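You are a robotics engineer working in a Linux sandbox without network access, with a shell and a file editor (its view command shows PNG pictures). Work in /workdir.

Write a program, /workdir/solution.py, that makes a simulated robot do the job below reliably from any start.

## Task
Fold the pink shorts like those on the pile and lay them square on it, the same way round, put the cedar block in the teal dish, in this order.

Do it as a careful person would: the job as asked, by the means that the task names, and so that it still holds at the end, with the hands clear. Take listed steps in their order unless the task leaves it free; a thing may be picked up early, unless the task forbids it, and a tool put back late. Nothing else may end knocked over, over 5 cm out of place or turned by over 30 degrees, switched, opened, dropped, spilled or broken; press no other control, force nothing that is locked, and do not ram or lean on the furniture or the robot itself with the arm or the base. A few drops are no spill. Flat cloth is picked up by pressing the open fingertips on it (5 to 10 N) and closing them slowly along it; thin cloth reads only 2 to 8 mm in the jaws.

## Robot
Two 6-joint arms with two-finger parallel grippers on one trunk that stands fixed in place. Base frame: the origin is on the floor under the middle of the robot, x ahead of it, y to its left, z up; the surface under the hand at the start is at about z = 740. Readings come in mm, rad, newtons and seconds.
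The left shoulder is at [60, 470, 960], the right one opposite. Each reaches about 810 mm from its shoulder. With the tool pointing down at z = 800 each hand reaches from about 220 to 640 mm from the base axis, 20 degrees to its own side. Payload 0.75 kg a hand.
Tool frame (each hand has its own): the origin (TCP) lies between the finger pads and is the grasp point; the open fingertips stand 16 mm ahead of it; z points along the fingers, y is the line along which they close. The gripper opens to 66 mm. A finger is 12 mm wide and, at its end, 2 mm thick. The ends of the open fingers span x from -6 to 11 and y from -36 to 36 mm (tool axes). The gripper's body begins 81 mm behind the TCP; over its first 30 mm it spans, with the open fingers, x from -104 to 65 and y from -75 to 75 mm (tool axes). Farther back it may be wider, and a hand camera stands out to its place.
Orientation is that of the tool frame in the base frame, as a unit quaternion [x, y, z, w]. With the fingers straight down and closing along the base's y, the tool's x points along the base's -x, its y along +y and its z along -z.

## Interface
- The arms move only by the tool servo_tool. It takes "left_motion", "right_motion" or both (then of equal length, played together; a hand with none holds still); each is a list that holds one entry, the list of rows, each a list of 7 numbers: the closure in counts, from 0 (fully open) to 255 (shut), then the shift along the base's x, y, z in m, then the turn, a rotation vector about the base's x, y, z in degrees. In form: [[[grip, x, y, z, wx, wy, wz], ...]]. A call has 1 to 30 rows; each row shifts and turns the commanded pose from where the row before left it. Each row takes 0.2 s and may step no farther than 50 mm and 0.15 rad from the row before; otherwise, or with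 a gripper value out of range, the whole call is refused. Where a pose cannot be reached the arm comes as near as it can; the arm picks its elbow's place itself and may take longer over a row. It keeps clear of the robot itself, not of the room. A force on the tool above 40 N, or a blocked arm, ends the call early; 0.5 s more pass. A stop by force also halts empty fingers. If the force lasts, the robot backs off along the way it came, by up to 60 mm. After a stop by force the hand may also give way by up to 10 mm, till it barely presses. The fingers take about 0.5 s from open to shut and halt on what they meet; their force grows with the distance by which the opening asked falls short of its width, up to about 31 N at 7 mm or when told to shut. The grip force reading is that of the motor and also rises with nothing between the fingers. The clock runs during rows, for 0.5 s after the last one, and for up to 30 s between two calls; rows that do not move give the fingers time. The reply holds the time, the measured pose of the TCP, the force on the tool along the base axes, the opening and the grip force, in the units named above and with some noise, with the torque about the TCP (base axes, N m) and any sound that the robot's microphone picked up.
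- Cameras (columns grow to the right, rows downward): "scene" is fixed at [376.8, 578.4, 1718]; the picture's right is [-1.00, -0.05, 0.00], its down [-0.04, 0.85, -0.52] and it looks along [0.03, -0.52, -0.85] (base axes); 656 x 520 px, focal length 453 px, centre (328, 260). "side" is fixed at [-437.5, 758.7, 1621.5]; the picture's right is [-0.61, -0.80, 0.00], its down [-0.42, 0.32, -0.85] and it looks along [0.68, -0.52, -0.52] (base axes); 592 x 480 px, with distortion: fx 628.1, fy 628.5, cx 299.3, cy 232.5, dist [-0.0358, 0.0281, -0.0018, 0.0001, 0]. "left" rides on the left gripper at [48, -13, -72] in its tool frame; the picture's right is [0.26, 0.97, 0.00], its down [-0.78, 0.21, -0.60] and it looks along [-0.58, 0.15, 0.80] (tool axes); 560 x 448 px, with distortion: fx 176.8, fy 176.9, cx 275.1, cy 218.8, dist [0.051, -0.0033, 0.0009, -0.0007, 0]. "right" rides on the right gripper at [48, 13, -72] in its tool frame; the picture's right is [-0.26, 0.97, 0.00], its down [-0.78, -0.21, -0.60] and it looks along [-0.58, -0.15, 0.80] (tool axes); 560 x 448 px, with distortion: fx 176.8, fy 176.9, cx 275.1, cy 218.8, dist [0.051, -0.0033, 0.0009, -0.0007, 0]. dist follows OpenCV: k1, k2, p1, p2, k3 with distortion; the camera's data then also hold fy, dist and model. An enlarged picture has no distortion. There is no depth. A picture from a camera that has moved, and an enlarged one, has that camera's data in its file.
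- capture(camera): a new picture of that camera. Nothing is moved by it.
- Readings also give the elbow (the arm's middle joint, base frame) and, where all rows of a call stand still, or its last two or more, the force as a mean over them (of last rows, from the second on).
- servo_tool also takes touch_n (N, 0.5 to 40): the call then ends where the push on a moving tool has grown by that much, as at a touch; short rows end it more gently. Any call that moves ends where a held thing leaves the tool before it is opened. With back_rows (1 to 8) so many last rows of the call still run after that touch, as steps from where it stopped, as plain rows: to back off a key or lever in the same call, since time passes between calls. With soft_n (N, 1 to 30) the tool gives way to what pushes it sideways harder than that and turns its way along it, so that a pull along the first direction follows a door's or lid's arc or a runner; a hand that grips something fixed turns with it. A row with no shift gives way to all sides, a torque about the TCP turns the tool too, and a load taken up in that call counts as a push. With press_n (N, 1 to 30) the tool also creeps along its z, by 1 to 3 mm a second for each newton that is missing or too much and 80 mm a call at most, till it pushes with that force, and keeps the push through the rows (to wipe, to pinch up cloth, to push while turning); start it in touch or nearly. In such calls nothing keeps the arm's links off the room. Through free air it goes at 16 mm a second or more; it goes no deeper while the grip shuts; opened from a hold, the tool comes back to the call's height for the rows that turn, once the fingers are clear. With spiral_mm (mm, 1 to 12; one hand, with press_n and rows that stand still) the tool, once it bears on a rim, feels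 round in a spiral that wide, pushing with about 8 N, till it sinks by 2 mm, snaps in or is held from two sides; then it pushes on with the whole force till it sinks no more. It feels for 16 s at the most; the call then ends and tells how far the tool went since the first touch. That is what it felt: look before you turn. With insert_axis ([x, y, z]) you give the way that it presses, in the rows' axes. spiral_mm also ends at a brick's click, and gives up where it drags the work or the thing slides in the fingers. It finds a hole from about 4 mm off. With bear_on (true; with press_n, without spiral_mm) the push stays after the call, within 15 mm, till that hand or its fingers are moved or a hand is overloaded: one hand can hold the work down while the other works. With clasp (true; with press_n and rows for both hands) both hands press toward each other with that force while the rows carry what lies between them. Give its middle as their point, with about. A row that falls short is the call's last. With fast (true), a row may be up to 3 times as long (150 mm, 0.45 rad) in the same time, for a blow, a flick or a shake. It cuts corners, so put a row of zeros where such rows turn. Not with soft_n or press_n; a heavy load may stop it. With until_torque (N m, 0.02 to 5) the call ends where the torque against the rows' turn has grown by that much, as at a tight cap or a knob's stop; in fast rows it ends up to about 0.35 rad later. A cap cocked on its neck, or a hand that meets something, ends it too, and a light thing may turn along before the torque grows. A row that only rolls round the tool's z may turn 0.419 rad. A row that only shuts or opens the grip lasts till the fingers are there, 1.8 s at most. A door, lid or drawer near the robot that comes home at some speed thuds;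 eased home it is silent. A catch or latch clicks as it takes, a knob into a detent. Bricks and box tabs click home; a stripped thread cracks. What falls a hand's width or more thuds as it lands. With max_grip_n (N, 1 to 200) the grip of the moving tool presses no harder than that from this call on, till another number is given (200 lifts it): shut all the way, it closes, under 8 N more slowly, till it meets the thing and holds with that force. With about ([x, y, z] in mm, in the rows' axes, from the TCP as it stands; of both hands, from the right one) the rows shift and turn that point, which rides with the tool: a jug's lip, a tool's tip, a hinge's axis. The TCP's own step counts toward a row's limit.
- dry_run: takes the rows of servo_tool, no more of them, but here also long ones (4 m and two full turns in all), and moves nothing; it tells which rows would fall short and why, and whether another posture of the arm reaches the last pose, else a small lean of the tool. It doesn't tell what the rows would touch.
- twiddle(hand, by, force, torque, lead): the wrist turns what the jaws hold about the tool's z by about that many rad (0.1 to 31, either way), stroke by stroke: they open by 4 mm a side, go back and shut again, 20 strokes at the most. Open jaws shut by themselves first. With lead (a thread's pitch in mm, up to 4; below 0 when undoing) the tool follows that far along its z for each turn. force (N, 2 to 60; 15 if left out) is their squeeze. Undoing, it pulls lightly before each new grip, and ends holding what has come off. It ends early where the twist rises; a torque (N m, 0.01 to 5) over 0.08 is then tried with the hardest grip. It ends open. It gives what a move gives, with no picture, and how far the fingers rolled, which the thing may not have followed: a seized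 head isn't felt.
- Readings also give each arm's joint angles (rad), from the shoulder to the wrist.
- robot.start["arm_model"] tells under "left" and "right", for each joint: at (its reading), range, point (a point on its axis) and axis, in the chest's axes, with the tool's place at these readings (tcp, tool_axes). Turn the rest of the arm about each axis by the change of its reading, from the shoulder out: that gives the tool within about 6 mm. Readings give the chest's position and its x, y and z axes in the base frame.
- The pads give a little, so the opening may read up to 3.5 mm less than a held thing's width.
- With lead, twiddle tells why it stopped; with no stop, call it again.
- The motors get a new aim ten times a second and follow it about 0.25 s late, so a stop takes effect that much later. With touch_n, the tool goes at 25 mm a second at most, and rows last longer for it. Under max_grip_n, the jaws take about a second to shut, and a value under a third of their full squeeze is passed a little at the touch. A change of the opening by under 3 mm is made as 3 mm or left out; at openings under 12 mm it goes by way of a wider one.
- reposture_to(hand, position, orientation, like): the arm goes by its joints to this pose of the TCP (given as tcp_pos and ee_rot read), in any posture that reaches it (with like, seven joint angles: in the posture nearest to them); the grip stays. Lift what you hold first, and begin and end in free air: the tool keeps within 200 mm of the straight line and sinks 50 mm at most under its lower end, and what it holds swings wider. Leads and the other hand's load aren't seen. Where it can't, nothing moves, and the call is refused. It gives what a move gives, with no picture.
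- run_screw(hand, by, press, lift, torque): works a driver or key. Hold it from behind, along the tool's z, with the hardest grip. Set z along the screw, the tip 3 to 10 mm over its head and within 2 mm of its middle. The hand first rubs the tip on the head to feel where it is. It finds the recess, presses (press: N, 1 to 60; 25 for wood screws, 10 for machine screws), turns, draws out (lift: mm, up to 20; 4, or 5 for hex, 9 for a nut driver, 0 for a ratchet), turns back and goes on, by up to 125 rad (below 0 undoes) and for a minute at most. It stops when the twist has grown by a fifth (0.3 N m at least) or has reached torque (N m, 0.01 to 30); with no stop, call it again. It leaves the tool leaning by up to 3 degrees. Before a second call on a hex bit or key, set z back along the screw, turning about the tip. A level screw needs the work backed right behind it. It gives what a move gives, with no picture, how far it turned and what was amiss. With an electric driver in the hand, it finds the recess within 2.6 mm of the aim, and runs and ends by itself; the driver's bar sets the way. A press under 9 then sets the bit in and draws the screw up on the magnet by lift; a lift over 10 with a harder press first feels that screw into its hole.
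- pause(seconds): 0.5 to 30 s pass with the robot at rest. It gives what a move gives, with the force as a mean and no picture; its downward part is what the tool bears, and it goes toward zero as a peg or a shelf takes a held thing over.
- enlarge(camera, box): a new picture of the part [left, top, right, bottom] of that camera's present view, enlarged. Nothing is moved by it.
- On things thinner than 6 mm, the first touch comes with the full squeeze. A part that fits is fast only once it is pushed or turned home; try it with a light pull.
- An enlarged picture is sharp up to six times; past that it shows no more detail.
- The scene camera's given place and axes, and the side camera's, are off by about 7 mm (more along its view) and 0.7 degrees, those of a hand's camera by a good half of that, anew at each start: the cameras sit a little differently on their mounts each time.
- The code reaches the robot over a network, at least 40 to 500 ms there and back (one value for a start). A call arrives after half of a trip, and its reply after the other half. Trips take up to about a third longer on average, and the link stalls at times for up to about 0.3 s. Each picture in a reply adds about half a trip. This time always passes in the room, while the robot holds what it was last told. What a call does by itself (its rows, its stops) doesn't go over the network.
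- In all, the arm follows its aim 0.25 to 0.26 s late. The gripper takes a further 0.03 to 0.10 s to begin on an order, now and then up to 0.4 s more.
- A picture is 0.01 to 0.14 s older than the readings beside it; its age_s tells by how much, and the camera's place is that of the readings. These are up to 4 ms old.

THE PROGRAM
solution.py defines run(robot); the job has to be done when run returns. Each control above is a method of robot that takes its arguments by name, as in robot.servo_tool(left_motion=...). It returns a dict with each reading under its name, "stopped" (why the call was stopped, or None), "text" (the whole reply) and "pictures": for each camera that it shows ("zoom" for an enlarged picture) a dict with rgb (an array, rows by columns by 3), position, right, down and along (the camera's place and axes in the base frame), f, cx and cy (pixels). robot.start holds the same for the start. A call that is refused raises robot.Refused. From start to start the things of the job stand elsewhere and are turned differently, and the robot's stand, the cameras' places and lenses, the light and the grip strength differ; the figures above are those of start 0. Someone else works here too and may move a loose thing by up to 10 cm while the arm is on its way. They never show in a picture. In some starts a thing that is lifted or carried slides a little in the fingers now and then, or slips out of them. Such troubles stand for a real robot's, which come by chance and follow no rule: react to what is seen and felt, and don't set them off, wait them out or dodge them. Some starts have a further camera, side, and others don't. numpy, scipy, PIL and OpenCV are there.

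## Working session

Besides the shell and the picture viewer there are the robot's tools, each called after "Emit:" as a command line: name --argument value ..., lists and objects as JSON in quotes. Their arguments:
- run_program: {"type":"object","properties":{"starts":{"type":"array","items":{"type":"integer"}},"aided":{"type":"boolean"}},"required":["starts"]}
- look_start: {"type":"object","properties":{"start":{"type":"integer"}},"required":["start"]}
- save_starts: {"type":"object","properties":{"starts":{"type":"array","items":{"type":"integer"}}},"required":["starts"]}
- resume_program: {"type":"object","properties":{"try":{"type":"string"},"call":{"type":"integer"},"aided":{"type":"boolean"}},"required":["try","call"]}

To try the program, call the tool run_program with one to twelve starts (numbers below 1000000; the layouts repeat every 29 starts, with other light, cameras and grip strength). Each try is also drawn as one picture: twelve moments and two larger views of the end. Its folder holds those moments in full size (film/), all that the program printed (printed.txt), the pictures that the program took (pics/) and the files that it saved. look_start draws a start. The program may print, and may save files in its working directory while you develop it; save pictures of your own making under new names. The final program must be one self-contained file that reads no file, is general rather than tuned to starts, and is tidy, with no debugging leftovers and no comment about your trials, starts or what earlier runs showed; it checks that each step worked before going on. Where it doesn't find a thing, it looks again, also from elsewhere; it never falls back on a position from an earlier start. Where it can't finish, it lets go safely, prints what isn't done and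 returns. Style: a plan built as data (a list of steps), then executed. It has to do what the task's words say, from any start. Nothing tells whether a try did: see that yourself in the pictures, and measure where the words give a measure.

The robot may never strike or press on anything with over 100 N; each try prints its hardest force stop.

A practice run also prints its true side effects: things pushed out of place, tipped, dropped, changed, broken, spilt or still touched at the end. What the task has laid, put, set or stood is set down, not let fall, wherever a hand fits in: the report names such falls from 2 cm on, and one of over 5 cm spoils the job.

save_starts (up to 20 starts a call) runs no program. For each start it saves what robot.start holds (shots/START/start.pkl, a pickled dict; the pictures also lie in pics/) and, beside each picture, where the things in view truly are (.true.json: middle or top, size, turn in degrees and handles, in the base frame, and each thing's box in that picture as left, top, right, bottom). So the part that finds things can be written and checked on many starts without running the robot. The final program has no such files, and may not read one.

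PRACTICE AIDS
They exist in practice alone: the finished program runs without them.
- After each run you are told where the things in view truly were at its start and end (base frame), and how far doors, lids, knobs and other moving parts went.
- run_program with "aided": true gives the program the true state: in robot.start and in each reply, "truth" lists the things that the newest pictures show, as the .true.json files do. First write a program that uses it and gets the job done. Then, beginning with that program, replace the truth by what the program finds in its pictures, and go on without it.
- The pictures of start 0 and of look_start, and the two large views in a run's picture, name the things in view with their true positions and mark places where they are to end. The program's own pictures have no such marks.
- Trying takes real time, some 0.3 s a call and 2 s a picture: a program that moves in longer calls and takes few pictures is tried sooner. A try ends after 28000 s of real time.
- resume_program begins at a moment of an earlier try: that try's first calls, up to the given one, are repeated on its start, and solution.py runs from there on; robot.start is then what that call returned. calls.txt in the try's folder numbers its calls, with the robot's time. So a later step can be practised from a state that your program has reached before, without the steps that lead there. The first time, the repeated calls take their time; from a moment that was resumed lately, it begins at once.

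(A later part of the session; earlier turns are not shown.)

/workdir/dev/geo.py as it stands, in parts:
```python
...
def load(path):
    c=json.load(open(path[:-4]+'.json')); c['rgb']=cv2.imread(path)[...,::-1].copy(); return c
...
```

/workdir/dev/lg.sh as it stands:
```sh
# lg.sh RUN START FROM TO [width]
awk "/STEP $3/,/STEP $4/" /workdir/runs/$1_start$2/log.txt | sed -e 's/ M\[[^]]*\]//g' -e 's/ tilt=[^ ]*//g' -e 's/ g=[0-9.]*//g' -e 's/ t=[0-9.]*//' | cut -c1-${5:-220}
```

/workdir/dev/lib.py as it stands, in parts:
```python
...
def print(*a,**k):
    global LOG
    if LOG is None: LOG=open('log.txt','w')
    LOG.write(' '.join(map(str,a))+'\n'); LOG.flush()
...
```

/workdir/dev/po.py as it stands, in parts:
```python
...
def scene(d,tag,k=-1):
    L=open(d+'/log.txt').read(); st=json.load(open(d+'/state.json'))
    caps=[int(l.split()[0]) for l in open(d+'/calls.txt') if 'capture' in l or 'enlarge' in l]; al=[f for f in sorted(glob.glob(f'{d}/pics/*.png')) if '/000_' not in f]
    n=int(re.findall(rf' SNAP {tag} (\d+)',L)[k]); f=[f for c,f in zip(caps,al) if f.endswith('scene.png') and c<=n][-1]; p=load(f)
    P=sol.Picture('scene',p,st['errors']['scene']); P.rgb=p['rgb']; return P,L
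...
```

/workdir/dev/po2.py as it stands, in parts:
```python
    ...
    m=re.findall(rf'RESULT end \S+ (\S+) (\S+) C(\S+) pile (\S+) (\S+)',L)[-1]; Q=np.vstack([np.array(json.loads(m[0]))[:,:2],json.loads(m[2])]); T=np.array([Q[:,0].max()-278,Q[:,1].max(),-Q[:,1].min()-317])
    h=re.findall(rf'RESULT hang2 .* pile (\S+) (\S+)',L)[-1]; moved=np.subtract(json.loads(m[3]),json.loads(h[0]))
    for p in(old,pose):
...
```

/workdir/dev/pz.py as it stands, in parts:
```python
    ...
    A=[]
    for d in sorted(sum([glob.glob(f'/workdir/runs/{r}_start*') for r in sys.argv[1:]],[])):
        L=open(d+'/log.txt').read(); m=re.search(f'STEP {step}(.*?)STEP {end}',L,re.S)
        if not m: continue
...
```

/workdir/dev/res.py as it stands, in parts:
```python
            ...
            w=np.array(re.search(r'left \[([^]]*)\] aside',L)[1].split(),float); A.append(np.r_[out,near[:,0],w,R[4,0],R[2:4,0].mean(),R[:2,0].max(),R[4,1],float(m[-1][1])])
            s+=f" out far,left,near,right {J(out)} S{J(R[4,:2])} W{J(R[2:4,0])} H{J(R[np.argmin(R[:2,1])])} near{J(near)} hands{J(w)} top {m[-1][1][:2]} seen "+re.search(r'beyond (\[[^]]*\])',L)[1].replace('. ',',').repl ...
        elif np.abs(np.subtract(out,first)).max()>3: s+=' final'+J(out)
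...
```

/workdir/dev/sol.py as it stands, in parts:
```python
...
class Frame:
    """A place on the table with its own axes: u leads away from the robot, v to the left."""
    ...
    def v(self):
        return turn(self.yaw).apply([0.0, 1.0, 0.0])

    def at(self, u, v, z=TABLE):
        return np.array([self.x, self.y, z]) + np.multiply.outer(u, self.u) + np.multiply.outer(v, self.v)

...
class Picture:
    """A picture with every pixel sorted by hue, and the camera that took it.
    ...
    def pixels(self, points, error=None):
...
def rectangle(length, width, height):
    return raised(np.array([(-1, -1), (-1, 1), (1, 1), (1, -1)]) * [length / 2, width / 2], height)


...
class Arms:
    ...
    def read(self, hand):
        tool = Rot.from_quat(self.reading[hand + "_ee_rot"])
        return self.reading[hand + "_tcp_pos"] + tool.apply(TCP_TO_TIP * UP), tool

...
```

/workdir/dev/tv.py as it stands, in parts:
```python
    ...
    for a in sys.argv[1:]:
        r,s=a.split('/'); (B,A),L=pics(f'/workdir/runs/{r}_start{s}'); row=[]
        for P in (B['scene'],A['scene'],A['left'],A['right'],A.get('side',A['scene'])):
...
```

```bash
cd /workdir; cat > dev/rl.py <<'E'
"""rl.py RUN: every lay of every start"""
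import sys,glob,re,json,numpy as np
J=lambda a:str(np.round(a).astype(int).tolist()).replace(' ','')
def out(m):
    Q=np.vstack([np.array(json.loads(m[0]))[:,:2],json.loads(m[2])]); return [Q[:,0].max()-278,Q[:,1].max(),-Q[:,0].min(),-Q[:,1].min()-317]
for d in sorted(sum([glob.glob(f'/workdir/runs/{r}_start*') for r in sys.argv[1:]],[]),key=lambda f:int(f.split('start')[1])):
    L=open(d+'/log.txt').read(); R=lambda t:re.findall(rf'RESULT {t} \S+ (\S+) (\S+) C(\S+) pile (\S+) (\S+)',L)
    o=re.findall(r'n: off (\[[^]]*\])\n n: o ([^;]*);\n n: pulled \S.*? left (\[[^]]*\])',L); h=R('hang2')
    if not h: print(d,'no lay'); continue
    p0=np.array(json.loads(h[0][3])); print(d.split('start')[1],'pile',h[0][3],h[0][4],'end',*[J(out(m)) for m in R('end')[-1:]+R('final')[-1:]],'seen',*re.findall(r'beyond (\[[^]]*\])',L)[-1:])
    for m,e,g in zip(R('laid2'),o,h):
        G=np.array(json.loads(g[0])); print('   ',J(out(m)),'blue',J(json.loads(m[3])-p0),'o',e[1],re.sub(' +',' ',e[0]),'hangz',J(G[:,2]),'u',J(G[:,0]))
E
python3 dev/rl.py 038
```

```text
2 pile [378,-194] 9.0 end [0,-5,-26,-14] [1,-8,-25,-9] seen [  8.  -8. -10. -13.]
    [-6,-11,-24,-22] blue [-4,0] o -1 -4 -1.7 [ -5 -5 -11 1] hangz [72,37,25,38,8] u [269,303,300,382,340]
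    [-2,-6,-32,-14] blue [-5,-1] o 1 -4 -0.8 [ -2 -4 -10 -1] hangz [63,31,18,34,15] u [269,299,330,379,322]
6 pile [413,-234] 4.0 end [4,-2,-3,-10] seen [-1. -3.  4. -8.]
    [-3,-25,-23,14] blue [0,0] o -5 -17 -5.3 [ 4 -14 -13 -25 24 -2 -16] hangz [95,83,29,63,45] u [193,211,258,295,301]
    [-8,-15,-20,2] blue [-1,0] o -11 -8 -2.4 [ -8 -20 -19 -18 2 -9 -18] hangz [58,45,-2,40,7] u [187,217,290,324,287]
    [4,-2,-26,-11] blue [-1,0] o 1 -0 -0.1 [ -1 -3 -12 -7 -11 -4 -4] hangz [82,68,17,63,3] u [203,233,305,341,294]
9 pile [387,-206] 11.0 end [-7,0,-14,12] [-7,-5,-13,17] seen [-1.  9. -9.  1.]
    [-9,-8,-42,11] blue [0,0] o 2 -3 0.2 [ 0 0 -5 -6 2 -4 -6] hangz [62,54,6,38,40] u [270,313,303,364,392]
    [-8,-4,-42,12] blue [-1,-1] o 1 -0 -0.6 [ 1 -2 -1 -1 2 -6 -5] hangz [60,52,7,33,39] u [296,332,302,356,371]
12 pile [424,-195] 10.0 end [7,-16,-13,-9] [3,-16,-2,-7] seen [-1. -8.  1. -8.]
    [4,-22,-24,0] blue [-2,-1] o 0 -12 -1.6 [ 1 -8 -25 -24 4 -2 -4] hangz [73,56,10,25,7] u [272,288,297,361,346]
    [6,-16,-25,-9] blue [-3,-1] o -0 -5 -0.2 [ 2 -12 -20 -22 -15 -2 -5] hangz [72,54,5,23,7] u [264,278,300,349,331]
14 pile [419,-193] 10.0 end [20,-15,-29,-4] [23,-13,-30,-7] seen [ -2.   2.  -0. -10.]
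    [6,-30,-29,15] blue [-3,-1] o -0 -20 -1.6 [ -4 -5 -24 -31 20 3 -7] hangz [62,54,12,23,7] u [235,256,282,352,324]
    [20,-15,-51,-5] blue [-25,-3] o -0 -4 -0.3 [ -3 -4 -11 -14 -4 -2 -8] hangz [56,51,8,20,5] u [267,279,309,348,315]
44 pile [413,-237] 7.0 end [7,3,-7,23] [7,3,-7,22] seen [ 1. 10.  1. 16.]
    [5,-21,-32,38] blue [-3,0] o 1 -36 -0.8 [ -1 -9 -18 62 4 -4] hangz [46,55,3,29,37] u [269,307,282,363,396]
    [7,5,-33,21] blue [-6,-1] o 1 -10 0.4 [ 0 -10 6 24 2 -6] hangz [47,56,-7,29,26] u [270,305,298,367,353]
55 pile [423,-199] 10.0 end [32,-18,-31,-4] [33,-6,-32,-3] seen [ -0.   1.   1. -15.]
    [34,-15,-60,-10] blue [-28,0] o 1 -1 -0.9 [ 0 -5 -6 -20 -12 3 -6] hangz [71,50,20,30,6] u [276,302,306,352,333]
    [32,-17,-61,-4] blue [-30,0] o -0 -6 -1.3 [ 0 -4 -8 -24 -4 0 -9] hangz [68,46,19,25,12] u [298,328,324,364,360]
87 pile [361,-200] 1.0 end [7,-4,-15,-8] [6,-8,-14,-4] seen [  0.   3.   6. -10.]
    [4,12,-27,-21] blue [-1,0] o -0 11 0.1 [ -5 -11 -5 14 -24 -1 0] hangz [82,56,2,18,12] u [249,276,288,359,355]
    [7,-8,-29,-8] blue [-3,0] o -1 -2 -1.3 [ -4 -10 -20 -5 -8 -4 -1] hangz [77,51,-4,18,17] u [256,280,301,361,342]
92 pile [355,-234] 0.0 end [1,3,-11,-14] [1,1,-11,-11] seen [ -1.  12.  -2. -19.]
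    [1,2,-29,-15] blue [-1,0] o -0 -2 -0.3 [-1 -8 -9 -4] hangz [73,50,15,24,7] u [267,294,308,358,351]
    [2,1,-32,-14] blue [-4,0] o -1 2 -1.9 [ -1 -10 -5 -3] hangz [66,38,5,21,5] u [272,295,324,364,350]
129 pile [368,-224] 5.0 end [-6,-8,8,25] [-6,-8,1,25] seen [-1. -5.  7.  9.]
    [-9,-1,-17,18] blue [-1,-1] o -0 -10 1.9 [ 1 -10 -12 -3 17] hangz [81,79,16,25,23] u [278,297,291,341,325]
    [-7,4,-17,14] blue [-3,-1] o -1 13 -1.8 [-2 -7 6] hangz [77,77,11,21,28] u [267,284,280,324,332]
    [-6,-8,-16,25] blue [-4,-1] o -1 -8 0.5 [ 0 -10 -13 -5 11] hangz [76,75,12,25,36] u [283,298,300,339,345]
161 pile [413,-212] 9.0 end [9,-9,-45,-8] [10,-9,-44,-7] seen [  3.  -0. -12.  -9.]
    [8,-13,-47,-5] blue [-4,-1] o -1 -7 -2.4 [-11 -6 -6 -15 9 6 -1] hangz [39,36,6,26,1] u [275,302,283,358,338]
    [10,-13,-51,-8] blue [-7,-1] o -0 -5 -1.5 [-11 -2 -4 -12 7 4 -2] hangz [38,34,2,25,4] u [290,311,292,353,321]
165 pile [359,-221] 3.0 end [2,6,-9,10] [2,4,-8,12] seen [-8.  9. -0. 11.]
    [2,-2,-44,14] blue [-2,-1] o 1 -9 -1.4 [-3 -3 -4 0 27 -2 -2] hangz [40,64,4,40,40] u [283,331,315,342,368]
    [1,5,-43,10] blue [-5,-1] o -1 -5 -0.4 [-4 -6 4 8 25 -5 -5] hangz [40,59,1,38,40] u [271,317,314,348,353]
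```

```bash
cd /workdir; python3 dev/mv.py pack 4 400 038 end; grep -h '!!' runs/038_start9/log.txt | grep -v "out of reach" | cut -c1-250; bash dev/lg.sh 038 6 deliver_block END 170 | head -50
```

```text
75 push:736 t=86.5 r[311,-367,749] e[2,-10,11] F[4,0,5] w=0.6 g=1.1 M[0.03,0.49,0.2] a[0.8,0.8,-1.4] tilt=0.8 !! stopped in row 3 (right hand): the force on the tool passed its limit at 40 N (t
STEP deliver_block W=1688
194 deliver_block:1032 l[325,255,985] e[-15,-165,-35] F[8,-7,0] w=63.9 a[-1.0,-14.7,-19.4] !! left hand out of reach, approached as far as the arm can: row 2 (row 2: join
195 look_for:943 r[469,-399,1026] e[-1,1,6] F[-9,-2,-2] w=66.0 a[-0.9,0.1,0.6] 
 FIND BLOCK [618.0,-336.6,62.1] err[-2.0,1.4,0.1] 0.67 1.0 r[0.2,-1.2,-0.2,3.0,-0.0,2.0]off[1,5,-3]
198 take_block:987 r[470,-399,1026] e[0,1,6] F[-9,-1,-2] w=66.0 a[-0.8,-0.1,0.6] 
199 hover:976 r[608,-346,853] e[-3,4,3] F[-12,-2,1] w=66.0 a[0.0,0.1,-0.1] 
 FIND BLOCK [618.0,-335.5,63.9] err[-2.0,2.5,1.9] 0.85 1.0 r[0.1,-0.3,-0.0,2.7,0.7,2.3]off[1,5,-2]
202 take_block:998 r[618,-332,787] e[-1,2,7] F[0,1,4] w=66.0 a[0.4,-0.4,-0.4] 
203 take_block:1000 r[619,-332,750] e[-1,3,6] F[1,0,5] w=66.0 a[0.5,-0.3,-0.1] 
204 take_block:1003 r[619,-332,750] e[0,4,6] F[0,0,4] w=34.9 a[0.5,-0.4,-0.1] 
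205 deliver_block:1041 r[612,-334,780] e[-7,2,-14] F[4,0,-8] w=34.9 a[0.0,1.6,0.1] 
206 deliver_block:1046 r[546,-226,788] e[-4,2,-10] F[14,9,-7] w=34.9 a[-1.3,0.9,0.2] 
207 set_block:1015 r[408,3,788] e[-2,1,3] F[-10,-12,2] w=34.9 a[-0.1,-0.4,0.1] 
208 set_block:1021 r[411,4,756] e[-1,3,8] F[0,1,5] w=34.9 a[0.4,-0.4,0.0] 
209 set_block:1023 r[411,3,753] e[-1,2,5] F[2,2,3] w=53.9 a[0.3,-0.5,0.0] 
210 set_block:1025 r[408,-10,833] e[-3,0,-14] F[2,3,-6] w=53.9 a[-1.1,0.7,0.3] 
211 deliver_block:1032 r[340,-417,1023] e[0,3,3] F[4,1,-3] w=66.0 a[-1.0,0.4,0.2] 
212 look_for:943 l[339,69,964] e[-9,79,4] F[-7,11,-4] w=63.9 a[3.3,-6.0,-4.8] !! left hand out of reach, approached as far as the arm can: row 5 (row 5: joint 4 at its en
 FIND BLOCK [384.5,38.7,92.1] err[-25.5,36.7,7.1] 0.41 0.97 l[-0.0,-0.0,0.0,0.0,0.0,1.1]off[5,4,-1]
215 take_block:987 l[340,69,964] e[0,2,0] F[-6,10,-3] w=63.9 a[-0.0,0.0,0.1] 
216 hover:976 l[345,62,938] e[-39,23,88] F[-7,10,-1] w=63.9 a[-8.2,-1.1,64.0] !! left hand out of reach, approached as far as the arm can: row 3 (row 3: joint 4 at its en
217 hover:976 l[350,58,928] e[-34,19,78] F[-8,10,-1] w=63.9 a[-7.3,-2.1,55.0] !! left hand out of reach, approached as far as the arm can: row 2 (row 2: joint 4 at its en
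 FIND BLOCK [387.7,37.8,88.5] err[-22.3,35.8,3.5] 0.41 0.97 l[0.1,0.0,-0.0,-0.1,0.5,1.9]off[5,4,0]
220 take_block:998 l[364,55,910] e[-24,17,130] F[-6,10,1] w=63.9 a[-5.1,-4.6,49.6] !! left hand out of reach, approached as far as the arm can: row 2 (row 2: joint 4 at i
221 take_block:998 l[369,55,900] e[-18,17,120] F[-7,12,-1] w=63.9 a[-3.9,-5.2,43.2] !! left hand out of reach, approached as far as the arm can: row 2 (row 2: joint 4, 6 
222 take_block:1000 l[370,54,898] e[-32,30,210] F[-4,6,2] w=63.9 a[-3.9,-5.3,43.1] !! left hand out of reach, approached as far as the arm can: row 1 (row 1: joint 4, 6 a
223 take_block:1000 l[371,53,897] e[-32,28,209] F[-1,2,3] w=63.9 a[-4.3,-5.3,43.1] !! left hand out of reach, approached as far as the arm can: row 1 (row 1: joint 4, 6 a
224 take_block:1007 l[371,52,897] e[0,0,4] F[-1,1,4] w=63.9 a[-0.1,-0.1,0.0] 
225 take_block:1008 l[370,54,947] e[-1,1,-36] F[1,-1,-6] w=63.9 a[1.6,0.9,0.7] !! left hand out of reach, approached as far as the arm can: row 2 (row 2: joint 4, 6 at it
226 deliver_block:1032 r[341,-417,1025] e[1,3,5] F[3,1,0] w=66.0 a[-1.0,0.1,0.2] 
227 look_for:943 l[340,42,961] e[15,4,1] F[-8,12,-4] w=63.9 a[2.9,-7.8,-17.1] !! left hand out of reach, approached as far as the arm can: row 5 (row 5: joint 4 at its en
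228 look_for:943 l[339,42,961] e[14,3,1] F[-8,15,-4] w=63.9 a[2.9,-7.5,-14.0] !! left hand out of reach, approached as far as the arm can: row 1 (row 1: joint 4 at its en
 FIND BLOCK [383.3,37.0,93.0] err[-26.7,35.0,8.0] 0.42 0.97 l[0.0,-0.0,-0.0,-0.0,0.0,1.2]off[5,4,-1]
231 take_block:987 l[339,42,961] e[1,0,0] F[-7,13,-4] w=63.9 a[0.0,-0.0,-0.1] 
232 hover:976 l[349,38,937] e[-34,1,87] F[0,1,3] w=63.9 a[-1.2,-3.6,55.1] !! left hand out of reach, approached as far as the arm can: row 3 (row 3: joint 4 at its end (1
233 hover:976 l[353,39,925] e[-30,2,75] F[1,0,4] w=63.9 a[-1.3,-4.2,46.6] !! left hand out of reach, approached as far as the arm can: row 2 (row 2: joint 4 at its end (1
 FIND BLOCK [388.1,35.9,91.2] err[-21.9,33.9,6.2] 0.42 1.0 l[-0.0,-0.1,0.0,0.4,-0.2,1.9]off[5,4,0]
236 take_block:998 l[358,37,910] e[-33,1,130] F[-1,1,3] w=63.9 a[-1.0,-4.9,41.5] !! left hand out of reach, approached as far as the arm can: row 2 (row 2: joint 4 at its
237 take_block:1000 l[361,37,896] e[-57,2,213] F[2,-2,4] w=63.9 a[-0.9,-4.9,39.0] !! left hand out of reach, approached as far as the arm can: row 2 (row 2: joint 4, 6 at
238 take_block:1000 l[361,36,893] e[-57,1,210] F[1,-2,4] w=63.9 a[-0.9,-4.9,38.9] !! left hand out of reach, approached as far as the arm can: row 1 (row 1: joint 4, 6 at
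239 take_block:1007 l[361,36,893] e[-2,0,3] F[1,-2,5] w=63.9 a[-0.0,-0.0,0.0] 
240 take_block:1008 l[360,38,952] e[-2,2,-28] F[1,-1,-6] w=63.9 a[2.0,0.9,0.8] !! left hand out of reach, approached as far as the arm can: row 2 (row 2: joint 4, 6 at it
241 deliver_block:1032 r[341,-417,1025] e[1,3,5] F[2,0,0] w=66.0 a[-1.0,-0.0,0.2] 
242 look_for:943 l[339,36,952] e[15,-1,-8] F[6,-11,-2] w=63.9 a[4.8,-6.5,-21.1] !! left hand out of reach, approached as far as the arm can: row 5 (row 5: joint 4 at its 
243 look_for:943 l[338,37,953] e[15,0,-7] F[10,-16,1] w=63.9 a[4.5,-6.4,-17.4] !! left hand out of reach, approached as far as the arm can: row 1 (row 1: joint 4 at its e
 FIND BLOCK [515.0,-342.5,36.0] err[105.0,-344.5,41.0] 0.44 0.0 l[0.0,0.0,0.0,0.0,0.0,0.0]off[5,4,-2]
246 look_for:943 l[372,125,973] e[-98,-275,-47] F[10,-13,2] w=63.9 a[4.8,-6.4,-12.2] !! left hand out of reach, approached as far as the arm can: row 3 (row 3: joint 4 at
 FIND BLOCK [382.6,35.7,91.2] err[-27.4,33.7,6.2] 0.41 1.0 l[-0.1,0.1,-0.0,-0.2,0.2,1.4]off[5,4,-1]
249 take_block:987 l[371,126,973] e[0,-1,0] F[9,-12,2] w=63.9 a[0.0,-0.0,-0.0] 
250 hover:976 l[374,105,953] e[-9,69,103] F[0,-2,5] w=63.9 a[-1.1,-4.0,57.4] !! left hand out of reach, approached as far as the arm can: row 3 (row 3: joint 4 at its end
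```

View /workdir/dev/v.png

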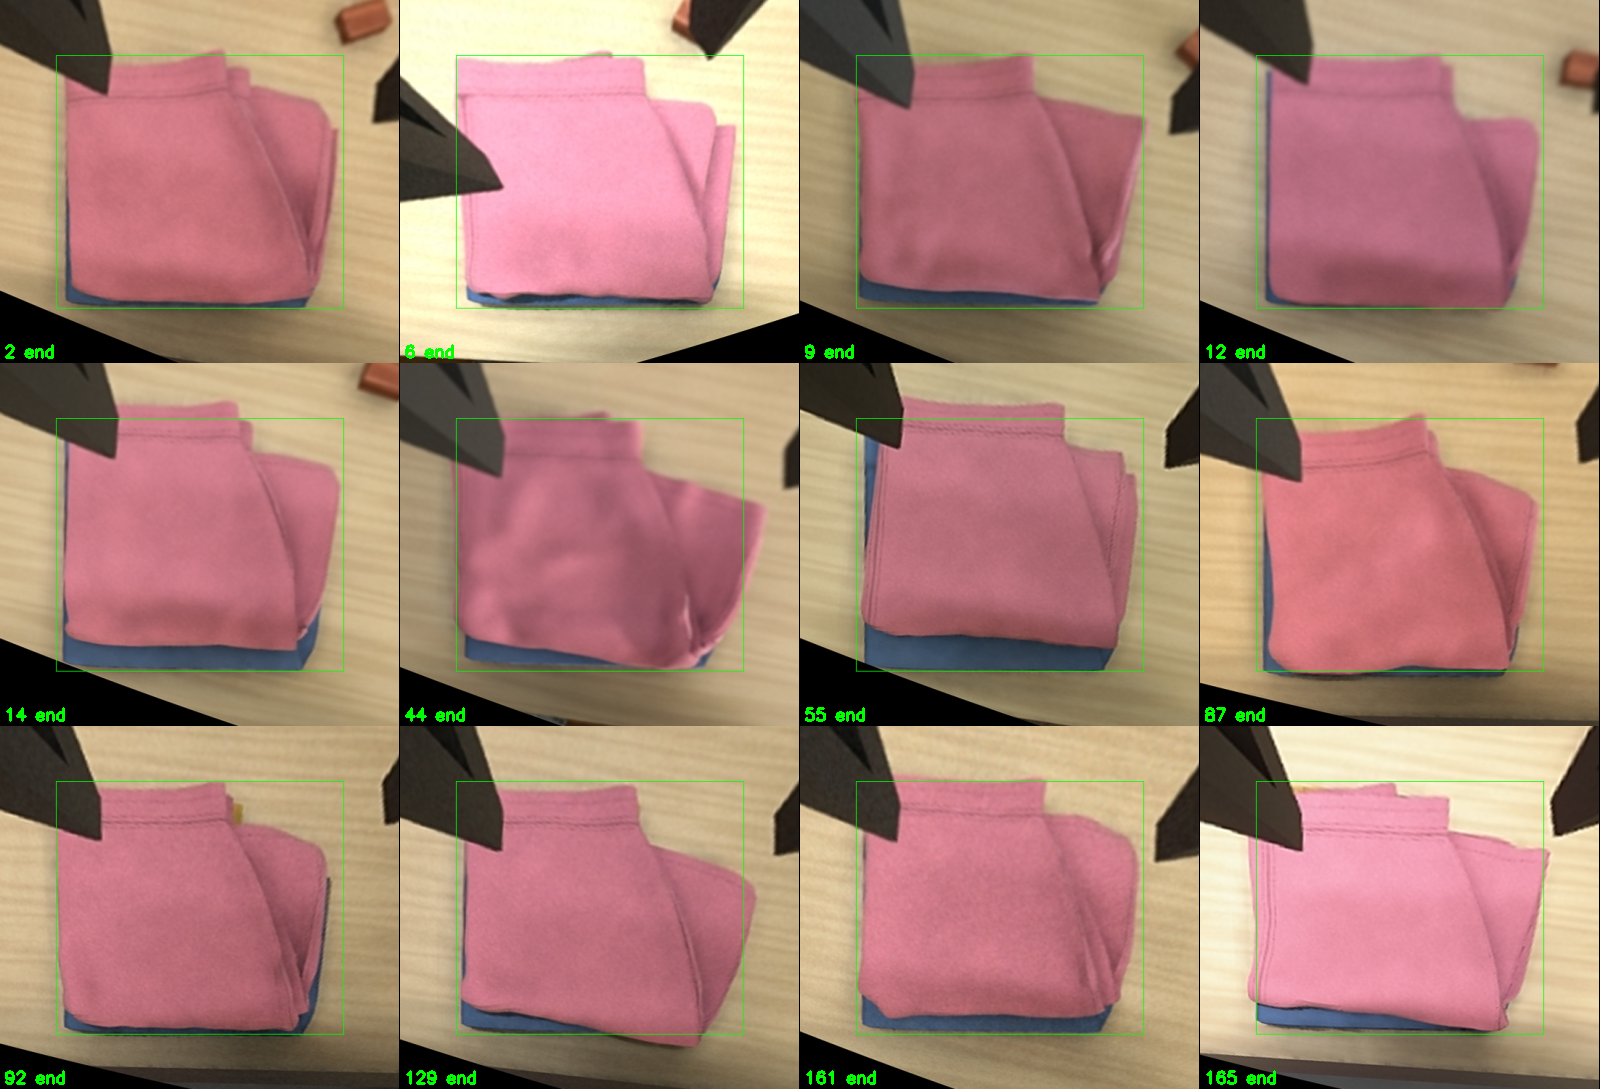

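```bash
cd /workdir; bash dev/lg.sh 038 55 lay_on_pile let_go 150 | grep -v "n: \|SNAP" | head -12; echo; bash dev/lg.sh 038 14 lay_on_pile let_go 150 | grep -v "n: \|SNAP"; echo; bash dev/lg.sh 038 9 fetch_pile see_cross_line 200 | head -40
```

```text
STEP lay_on_pile W=750
104 lay_on_pile:885 l[548,-89,1008] e[-1,3,-9] F[-11,17,-1] w=7.4 a[1.6,2.4,-0.5] r[588,-240,1017] e[-2,4,0] F[-3,-1,1] w=7.2 a[-0.0,2.0,0.8] 
 RESULT hang2 HR,HL,WL,WR,S [[276,-308,71],[302,-294,50],[306,-209,20],[352,-225,30],[333,-34,6]] 274.0 C[[333,-34],[248,-49],[276,-308],[302,-294]] p
107 lay_on_pile:887 l[335,-122,798] e[10,6,4] F[3,-4,5] w=7.6 a[-0.3,0.0,-0.5] r[370,-277,803] e[4,2,9] F[1,0,2] w=7.4 a[0.7,0.4,0.2] 
110 lay_on_pile:897 l[329,-123,795] e[18,8,1] F[10,-12,4] w=8.2 a[-0.3,-0.1,0.2] r[352,-281,795] e[0,0,1] F[9,5,-6] w=7.6 a[0.2,1.6,-0.0] 
113 lay_on_pile:897 l[319,-124,795] e[19,8,1] F[10,-12,1] w=8.2 a[-0.2,-0.1,0.3] r[338,-284,796] e[-1,0,2] F[10,5,-4] w=7.6 a[0.2,1.5,-0.0] 
116 lay_on_pile:897 l[317,-125,795] e[22,9,1] F[11,-15,2] w=8.2 a[-0.2,-0.1,0.3] r[335,-284,797] e[-1,1,3] F[10,6,-5] w=7.6 a[0.2,1.5,-0.1] 
119 lay_on_pile:897 l[314,-125,795] e[23,9,1] F[11,-13,1] w=8.2 a[-0.1,-0.2,0.5] r[335,-284,797] e[0,1,3] F[9,5,-6] w=7.4 a[0.2,1.5,-0.1] 
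 RESULT laid2 HR,HL,WL,WR,S [[223,-307,-15],[249,-296,-2],[273,-212,-4],[294,-229,6],[312,-34,2]] 59.0 C[[312,-34],[72,-15],[60,-290],[249,-296]] pile
123 take_back:905 l[513,-101,1020] e[-1,-3,-32] F[3,-4,-7] w=7.4 a[2.4,2.9,-1.2] r[536,-252,1038] e[2,1,-14] F[3,1,-7] w=7.2 a[-1.0,3.1,0.3] 
124 lay_on_pile:885 l[548,-87,1012] e[0,2,-5] F[-2,3,2] w=7.4 a[0.7,1.9,-0.5] r[582,-239,1014] e[-3,2,-3] F[-10,-5,-2] w=7.2 a[-0.5,2.1,0.8] 
 RESULT hang2 HR,HL,WL,WR,S [[298,-302,68],[328,-290,46],[324,-205,19],[364,-220,25],[360,-28,12]] 271.0 C[[360,-28],[301,-16],[298,-302],[328,-290]] 

STEP lay_on_pile W=731
92 lay_on_pile:885 l[544,-99,1007] e[-1,2,-10] F[-10,16,-2] w=8.4 a[1.4,2.0,-0.6] r[578,-231,1010] e[-6,-5,-7] F[-10,-5,-1] w=7.3 a[0.0,1.0,0.3] 
 RESULT hang2 HR,HL,WL,WR,S [[235,-300,62],[256,-318,54],[282,-223,12],[352,-214,23],[324,-42,7]] 265.0 C[[334,-41],[259,-36],[235,-300],[289,-307]] p
95 lay_on_pile:887 l[334,-134,796] e[11,7,2] F[1,2,4] w=8.1 a[0.1,0.4,-0.1] r[366,-268,800] e[4,-1,6] F[1,0,3] w=7.3 a[1.0,-1.3,-0.0] 
97 lay_on_pile:897 l[328,-135,792] e[19,9,-2] F[10,-12,2] w=8.4 a[0.2,0.1,0.5] r[349,-272,794] e[1,-2,0] F[10,6,-3] w=7.3 a[0.4,-0.3,-0.0] 
99 lay_on_pile:897 l[319,-136,792] e[23,11,-2] F[10,-12,1] w=8.4 a[0.3,-0.0,0.6] r[335,-274,794] e[1,-2,0] F[9,6,-4] w=7.3 a[0.4,-0.1,-0.0] 
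101 lay_on_pile:897 l[311,-137,792] e[26,11,-2] F[11,-12,1] w=8.4 a[0.2,-0.0,0.9] r[332,-275,794] e[0,-3,0] F[9,5,-5] w=7.3 a[0.2,-0.1,-0.2] 
103 lay_on_pile:897 l[309,-137,792] e[28,12,-2] F[11,-12,1] w=8.4 a[0.1,-0.0,1.0] r[332,-275,794] e[0,-3,0] F[8,4,-3] w=7.3 a[0.2,-0.1,-0.0] 
 RESULT laid2 HR,HL,WL,WR,S [[191,-322,-11],[200,-332,-4],[265,-233,-1],[268,-218,22],[283,-39,4]] 56.0 C[[284,-35],[32,-30],[29,-287],[200,-332]] pil
106 take_back:905 l[508,-111,1017] e[0,-3,-35] F[7,-10,-5] w=7.8 a[2.6,2.7,-0.8] r[530,-236,1033] e[1,1,-19] F[3,0,-7] w=7.3 a[-0.8,1.5,0.6] 
107 lay_on_pile:885 l[539,-78,1006] e[0,4,-11] F[-11,13,-2] w=7.8 a[1.4,2.0,-0.1] r[577,-206,1010] e[-2,1,-7] F[-10,-6,-2] w=7.3 a[-0.2,0.9,0.5] 
 RESULT hang2 HR,HL,WL,WR,S [[267,-270,56],[279,-289,51],[309,-209,8],[348,-191,20],[315,-17,5]] 264.0 C[[323,-12],[259,-14],[279,-289],[305,-271]] pi
110 lay_on_pile:887 l[326,-121,798] e[9,7,4] F[1,0,4] w=7.8 a[0.3,0.2,0.2] r[363,-253,800] e[5,0,6] F[1,1,3] w=7.3 a[1.0,-1.1,0.2] 
112 lay_on_pile:897 l[315,-124,796] e[11,6,2] F[3,1,4] w=8.1 a[0.2,0.6,0.1] r[346,-259,794] e[2,-3,0] F[9,6,-3] w=7.3 a[0.3,-0.2,0.1] 
114 lay_on_pile:897 l[308,-126,794] e[12,6,0] F[5,-5,3] w=8.1 a[0.3,0.5,0.1] r[335,-260,794] e[1,-3,0] F[10,6,-4] w=7.3 a[0.3,-0.2,0.1] 
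116 lay_on_pile:897 l[307,-126,794] e[12,6,0] F[4,-2,2] w=8.1 a[0.3,0.5,-0.0] r[330,-260,795] e[0,-2,1] F[8,7,-4] w=7.3 a[0.2,-0.1,-0.1] 
 RESULT laid2 HR,HL,WL,WR,S [[219,-302,-13],[229,-312,-8],[283,-218,-7],[295,-196,13],[296,-21,-4]] 56.0 C[[298,-15],[51,-23],[58,-276],[229,-312]] pi
STEP let_go W=1228

STEP fetch_pile W=437
 SNAP halved 56 [[175,-19,760],[180,-18,741],[638,86,741],[653,34,767]] [669,227,754] 773.0
57 see_pile:710 r[350,-460,1081] e[0,0,1] F[-8,0,-6] w=65.9 a[0.4,-0.2,-0.3] 
 FIND PILE [331.3,-493.4,5.5] err[-3.7,2.6,-0.5] 0.8 0.84 r[0.2,-0.2,-0.1,0.4,0.0,1.7]off[-1,-6,7]
 goal [404.6,-200.0,9.2]
 n: shove [ 331.3 -493.4    5.5] way [ 36.7 146.7   1.9] u -53;
61 push:731 r[294,-675,751] e[-2,-1,8] F[1,-1,4] w=0.0 a[1.2,0.9,0.1] 
62 push:736 r[293,-669,748] e[-2,-4,7] F[5,-8,4] w=0.0 a[1.2,1.0,-0.1] 
63 push:736 r[308,-600,748] e[2,-7,8] F[5,-9,5] w=0.0 a[0.7,0.9,-0.8] 
64 push:736 r[323,-553,747] e[3,-8,8] F[6,-8,3] w=0.0 a[0.5,0.4,-0.6] 
65 push:736 r[338,-505,747] e[4,-9,9] F[3,-8,5] w=0.0 a[0.6,0.6,-0.7] 
66 push:738 r[334,-533,885] e[-5,3,-3] F[0,1,-7] w=0.0 a[1.3,2.3,0.3] 
67 see_pile:710 r[357,-347,1082] e[-1,-1,2] F[-8,-4,-7] w=65.9 a[0.4,-0.1,0.4] 
 FIND PILE [344.4,-333.5,16.1] err[-2.6,0.5,0.1] 0.89 0.95 r[1.3,0.1,0.1,-1.4,2.9,1.2]off[-2,-4,6]
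 n: shove [ 344.4 -333.5   16.1] way [ 60.2 133.5  -6.9] u -85;
71 push:731 r[313,-522,751] e[3,-1,8] F[2,-2,5] w=0.0 a[0.8,1.1,0.2] 
72 push:736 r[310,-516,748] e[3,-5,7] F[4,-6,7] w=0.0 a[0.8,0.9,-0.3] 
73 push:736 r[308,-454,749] e[5,-8,9] F[5,-9,14] w=0.0 a[0.6,0.1,-1.1] 
74 push:736 r[310,-408,748] e[4,-7,10] F[-1,-10,22] w=0.0 a[0.5,0.1,-1.2] 
75 push:736 r[311,-367,749] e[2,-10,11] F[4,0,5] w=0.6 a[0.8,0.8,-1.4] !! stopped in row 3 (right hand): the force on the tool passed its limit at 40 N (t
76 push:738 r[314,-404,892] e[-3,3,-7] F[0,0,-7] w=0.0 a[-0.2,0.6,0.1] 
77 see_pile:710 r[360,-207,1075] e[0,1,-5] F[-8,-8,-8] w=65.9 a[-1.3,1.0,0.1] 
 FIND PILE [347.2,-196.7,15.5] err[-2.8,0.3,-0.5] 0.9 0.91 r[-0.2,-0.1,-0.3,-0.5,-0.5,1.7]off[-2,-7,7]
 n: shove [ 347.2 -196.7   15.5] way [15.  55.  -6.3] u -85;
81 push:731 r[315,-383,746] e[4,1,3] F[4,0,4] w=0.0 a[0.1,-0.5,-0.0] 
82 push:736 r[313,-377,745] e[4,-2,2] F[3,-3,5] w=0.0 a[-0.0,-0.6,-0.4] 
83 push:736 r[301,-336,744] e[1,-4,1] F[3,-3,3] w=0.0 a[0.0,-0.4,-0.3] 
84 push:736 r[295,-318,745] e[-4,-6,0] F[-8,-6,3] w=0.0 a[-0.5,0.2,-0.3] 
85 push:736 r[295,-300,745] e[-1,-8,-1] F[-5,-11,10] w=0.0 a[-0.3,0.1,-1.0] 
86 push:738 r[300,-331,886] e[-3,0,-10] F[0,0,-7] w=0.0 a[-0.4,0.8,0.1] 
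87 see_pile:710 r[349,-144,1073] e[0,-1,-7] F[-8,-11,-8] w=65.9 a[-1.5,0.9,0.1] 
 FIND PILE [345.3,-128.9,9.7] err[-2.7,-0.9,-0.3] 0.88 0.79 r[-0.8,-0.4,0.2,-0.1,-2.2,1.2]off[-1,-9,6]
 n: shove [ 345.3 -128.9    9.7] way [ 59.4 -71.1  -0.5] u -67;
91 push:731 r[242,62,759] e[-3,7,7] F[-6,-21,2] w=0.0 a[1.6,-0.9,0.2] !! right hand out of reach, approached as far as the arm can: row 18 (row 18: the arm would meet the robot's body; short by 19.0 m
92 push:738 r[241,101,891] e[5,0,-18] F[4,15,-2] w=0.0 a[-1.9,0.6,-0.3] 
93 see_pile:710 r[389,-196,1077] e[5,6,-3] F[-1,-2,-6] w=65.9 a[-2.2,0.7,-0.3] 
 FIND PILE [346.5,-128.8,9.6] err[-1.5,-0.8,-0.4] 0.92 0.93 r[-0.2,0.0,0.0,-0.5,-0.5,1.5]off[-2,-7,7]
 n: shove [ 346.5 -128.8    9.6] way [ 58.1 -71.2  -0.4] u -68;
97 push:731 r[248,62,763] e[2,6,11] F[-2,-9,2] w=0.0 a[0.8,-1.8,-0.5] !! right hand out of reach, approached as far as the arm can: row 18 (row 18: the arm would meet the robot's body; short by 7.0 mm
98 push:736 r[250,49,758] e[2,4,5] F[-1,-4,2] w=0.0 a[0.4,-0.2,-0.1] 
```

```bash
cd /workdir; bash dev/lg.sh 038 6 raise_across return_pile 330 | grep -v "n: \|SNAP\|RESULT" | sed 's/hand out of reach, approached as far as the arm can//; s/ F\[[^]]*\]//g; s/ w=[0-9.]*//g' | awk '/!!|STEP|take_back|let_go|see_packet/'
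```

```text
STEP raise_across W=718
STEP lay_on_pile W=760
STEP let_go W=1529
STEP see_packet W=1573
STEP return_pile W=1581
```

```bash
cd /workdir; cat > dev/sq.py <<'E'
"""sq.py RUN/START:first:last ...: the scene pictures between two calls, seen from above the pile"""
import sys,glob,cv2,json,re,numpy as np
sys.path.insert(0,'/workdir/dev')
from geo import *
import sol
rows=[]
for a in sys.argv[1:]:
    rs,lo,hi=a.split(':'); r,s=rs.split('/'); d=f'/workdir/runs/{r}_start{s}'; L=open(d+'/log.txt').read(); st=json.load(open(d+'/state.json'))
    caps=[int(l.split()[0]) for l in open(d+'/calls.txt') if 'capture' in l or 'enlarge' in l]; al=[f for f in sorted(glob.glob(f'{d}/pics/*.png')) if '/000_' not in f]
    h=re.findall(r'RESULT hang2 .* pile (\S+) (\S+)',L)[0]; F=sol.Frame(*json.loads(h[0]),float(h[1])); row=[]
    for c,f in zip(caps,al):
        if int(lo)<=c<=int(hi) and f.endswith('scene.png') and len(row)<5:
            p=load(f); P=sol.Picture('scene',p,st['errors']['scene']); U,V=np.meshgrid(np.arange(240,-220,-1.25),np.arange(220,-220,-1.25),indexing='ij'); uv=P.pixels(F.at(U,V,772)).astype(np.float32)
            im=cv2.remap(p['rgb'],uv[...,0],uv[...,1],cv2.INTER_CUBIC); cv2.rectangle(im,(49,81),(303,303),(0,255,0),1); cv2.putText(im,f'{s} {c}',(4,16),0,.55,(0,255,0),2); row.append(im)
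    rows.append(np.hstack(row+[row[0]*0]*(5-len(row))))
cv2.imwrite('/workdir/dev/v.png',np.vstack(rows)[...,::-1])
E
python3 dev/sq.py 038/55:105:118 038/14:108:118 037/142:93:102; bash dev/lg.sh 038 6 let_go return_pile 300 | cut -c1-260; grep -n "left hand out of reach" runs/038_start6/log.txt | head -3 | cut -c1-600
```

```text
STEP let_go W=1529
155 let_go:913 l[314,-156,801] e[-2,5,7] F[0,4,5] w=6.8 a[-0.6,-3.8,2.7] r[326,-306,800] e[-1,1,6] F[1,0,-4] w=6.8 a[0.8,0.2,-0.2] !! left hand out of reach, approached as far as the arm can: row 1 (row 1: joint 6 at its end (1 is at the shoulder); short by 11
156 let_go:913 l[308,-157,799] e[-7,4,5] F[-2,1,3] w=19.9 a[-0.6,-3.2,2.4] r[326,-305,800] e[-1,1,6] F[0,0,-4] w=19.7 a[0.9,0.5,0.3] !! left hand out of reach, approached as far as the arm can: row 1 (row 1: joint 6 at its end (1 is at the shoulder); short by 
157 let_go:915 l[307,-158,798] e[30,12,-64] F[2,-3,2] w=42.8 a[1.5,-14.8,3.5] r[318,-307,800] e[30,8,-42] F[2,0,-7] w=42.8 a[3.4,-9.3,1.0] !! left hand out of reach, approached as far as the arm can: row 1 (row 1: joint 6 at its end (1 is at the shoulder); sho
158 let_go:915 l[305,-157,796] e[28,13,-66] F[-2,7,1] w=54.9 a[1.6,-13.9,3.8] r[316,-308,801] e[28,7,-41] F[3,1,-8] w=54.7 a[3.4,-8.9,0.7] !! left hand out of reach, approached as far as the arm can: row 1 (row 1: joint 6 at its end (1 is at the shoulder); sho
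159 let_go:916 l[300,-158,796] e[36,14,9] F[2,-5,-2] w=58.0 a[2.5,-17.3,4.3] r[299,-312,810] e[23,5,23] F[0,0,-7] w=58.8 a[3.1,-7.7,0.9] !! left hand out of reach, approached as far as the arm can: row 1 (row 1: joint 6 at its end (1 is at the shoulder); short
160 let_go:917 l[297,-145,841] e[-1,-5,-59] F[6,-17,-6] w=58.0 a[0.3,-0.3,0.5] r[301,-311,874] e[-2,1,-32] F[2,1,-7] w=58.8 a[0.4,0.9,0.0] !! left hand out of reach, approached as far as the arm can: row 2 (row 2: joint 6 at its end (1 is at the shoulder); sho
161 let_go:917 l[296,-143,863] e[-2,-4,-37] F[6,-18,-5] w=58.0 a[0.1,-0.6,1.1] r[301,-311,909] e[-2,1,3] F[2,0,-6] w=58.8 a[0.3,1.0,-0.1] !! left hand out of reach, approached as far as the arm can: row 1 (row 1: joint 6 at its end (1 is at the shoulder); shor
STEP see_packet W=1573
162 see_packet:923 l[325,219,975] e[-15,-201,-45] F[6,-8,-2] w=63.9 a[-3.1,-17.1,-24.4] r[352,-247,1045] e[-18,-25,-55] F[-6,-6,-5] w=61.9 a[-1.1,0.2,30.5] !! left hand out of reach, approached as far as the arm can: row 9 (row 9: joint 4 at its end (1 is at t
 SNAP end 164 [[481,-378,771],[498,-355,775],[556,-239,774],[546,-274,783]] [535,-78,791] 812.0
 RESULT end HR,HL,WL,WR,S [[198,-307,-1],[216,-285,3],[282,-174,2],[270,-208,11],[273,-11,19]] 40.0 C[[272,-2],[20,-17],[3,-272],[198,-307]] pile [412,-234] 4.0
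 n: beyond [-1. -3.  4. -8.];
STEP return_pile W=1581
91:92 lay_on_pile:885 t=120.1 l[483,-50,1041] e[-68,99,24] F[-10,6,4] w=7.0 g=20.0 M[0.17,0.16,-0.18] a[7.5,17.3,-2.7] tilt=55.1 r[511,-202,1044] e[-71,88,27] F[11,9,1] w=7.1 g=17.2 M[-0.2,0.21,-0.13] a[0.4,6.2,-2.9] tilt=-38.7 !! left hand out of reach, approached as far as the arm can: row 7 (row 7: the arm can't take that pose from this posture; short by 18.0 mm and 0.052 rad)
94:95 lay_on_pile:887 t=123.4 l[475,-154,895] e[149,17,101] F[8,-17,-12] w=7.0 g=20.4 M[-0.1,-0.11,-0.23] a[-2.1,-39.3,-0.1] tilt=49.0 r[493,-298,904] e[136,15,110] F[11,5,-4] w=7.1 g=17.7 M[-0.09,0.19,-0.22] a[5.0,-26.2,2.5] tilt=-36.8 !! left hand out of reach, approached as far as the arm can: row 9 (row 9: joint 6 at its end (1 is at the shoulder); short by 16.0 mm and 0.07 rad)
97:97 lay_on_pile:897 t=125.0 l[455,-154,882] e[142,19,88] F[9,-18,-11] w=7.0 g=19.8 M[-0.11,0.02,-0.08] a[-2.0,-34.8,0.8] tilt=44.6 r[466,-300,885] e[122,15,91] F[9,4,-6] w=7.1 g=17.9 M[0.14,-0.2,0.11] a[4.1,-21.4,2.0] tilt=-31.9 !! left hand out of reach, approached as far as the arm can: row 3 (row 3: joint 6 at its end (1 is at the shoulder); short by 10.0 mm and 0.052 rad)
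```

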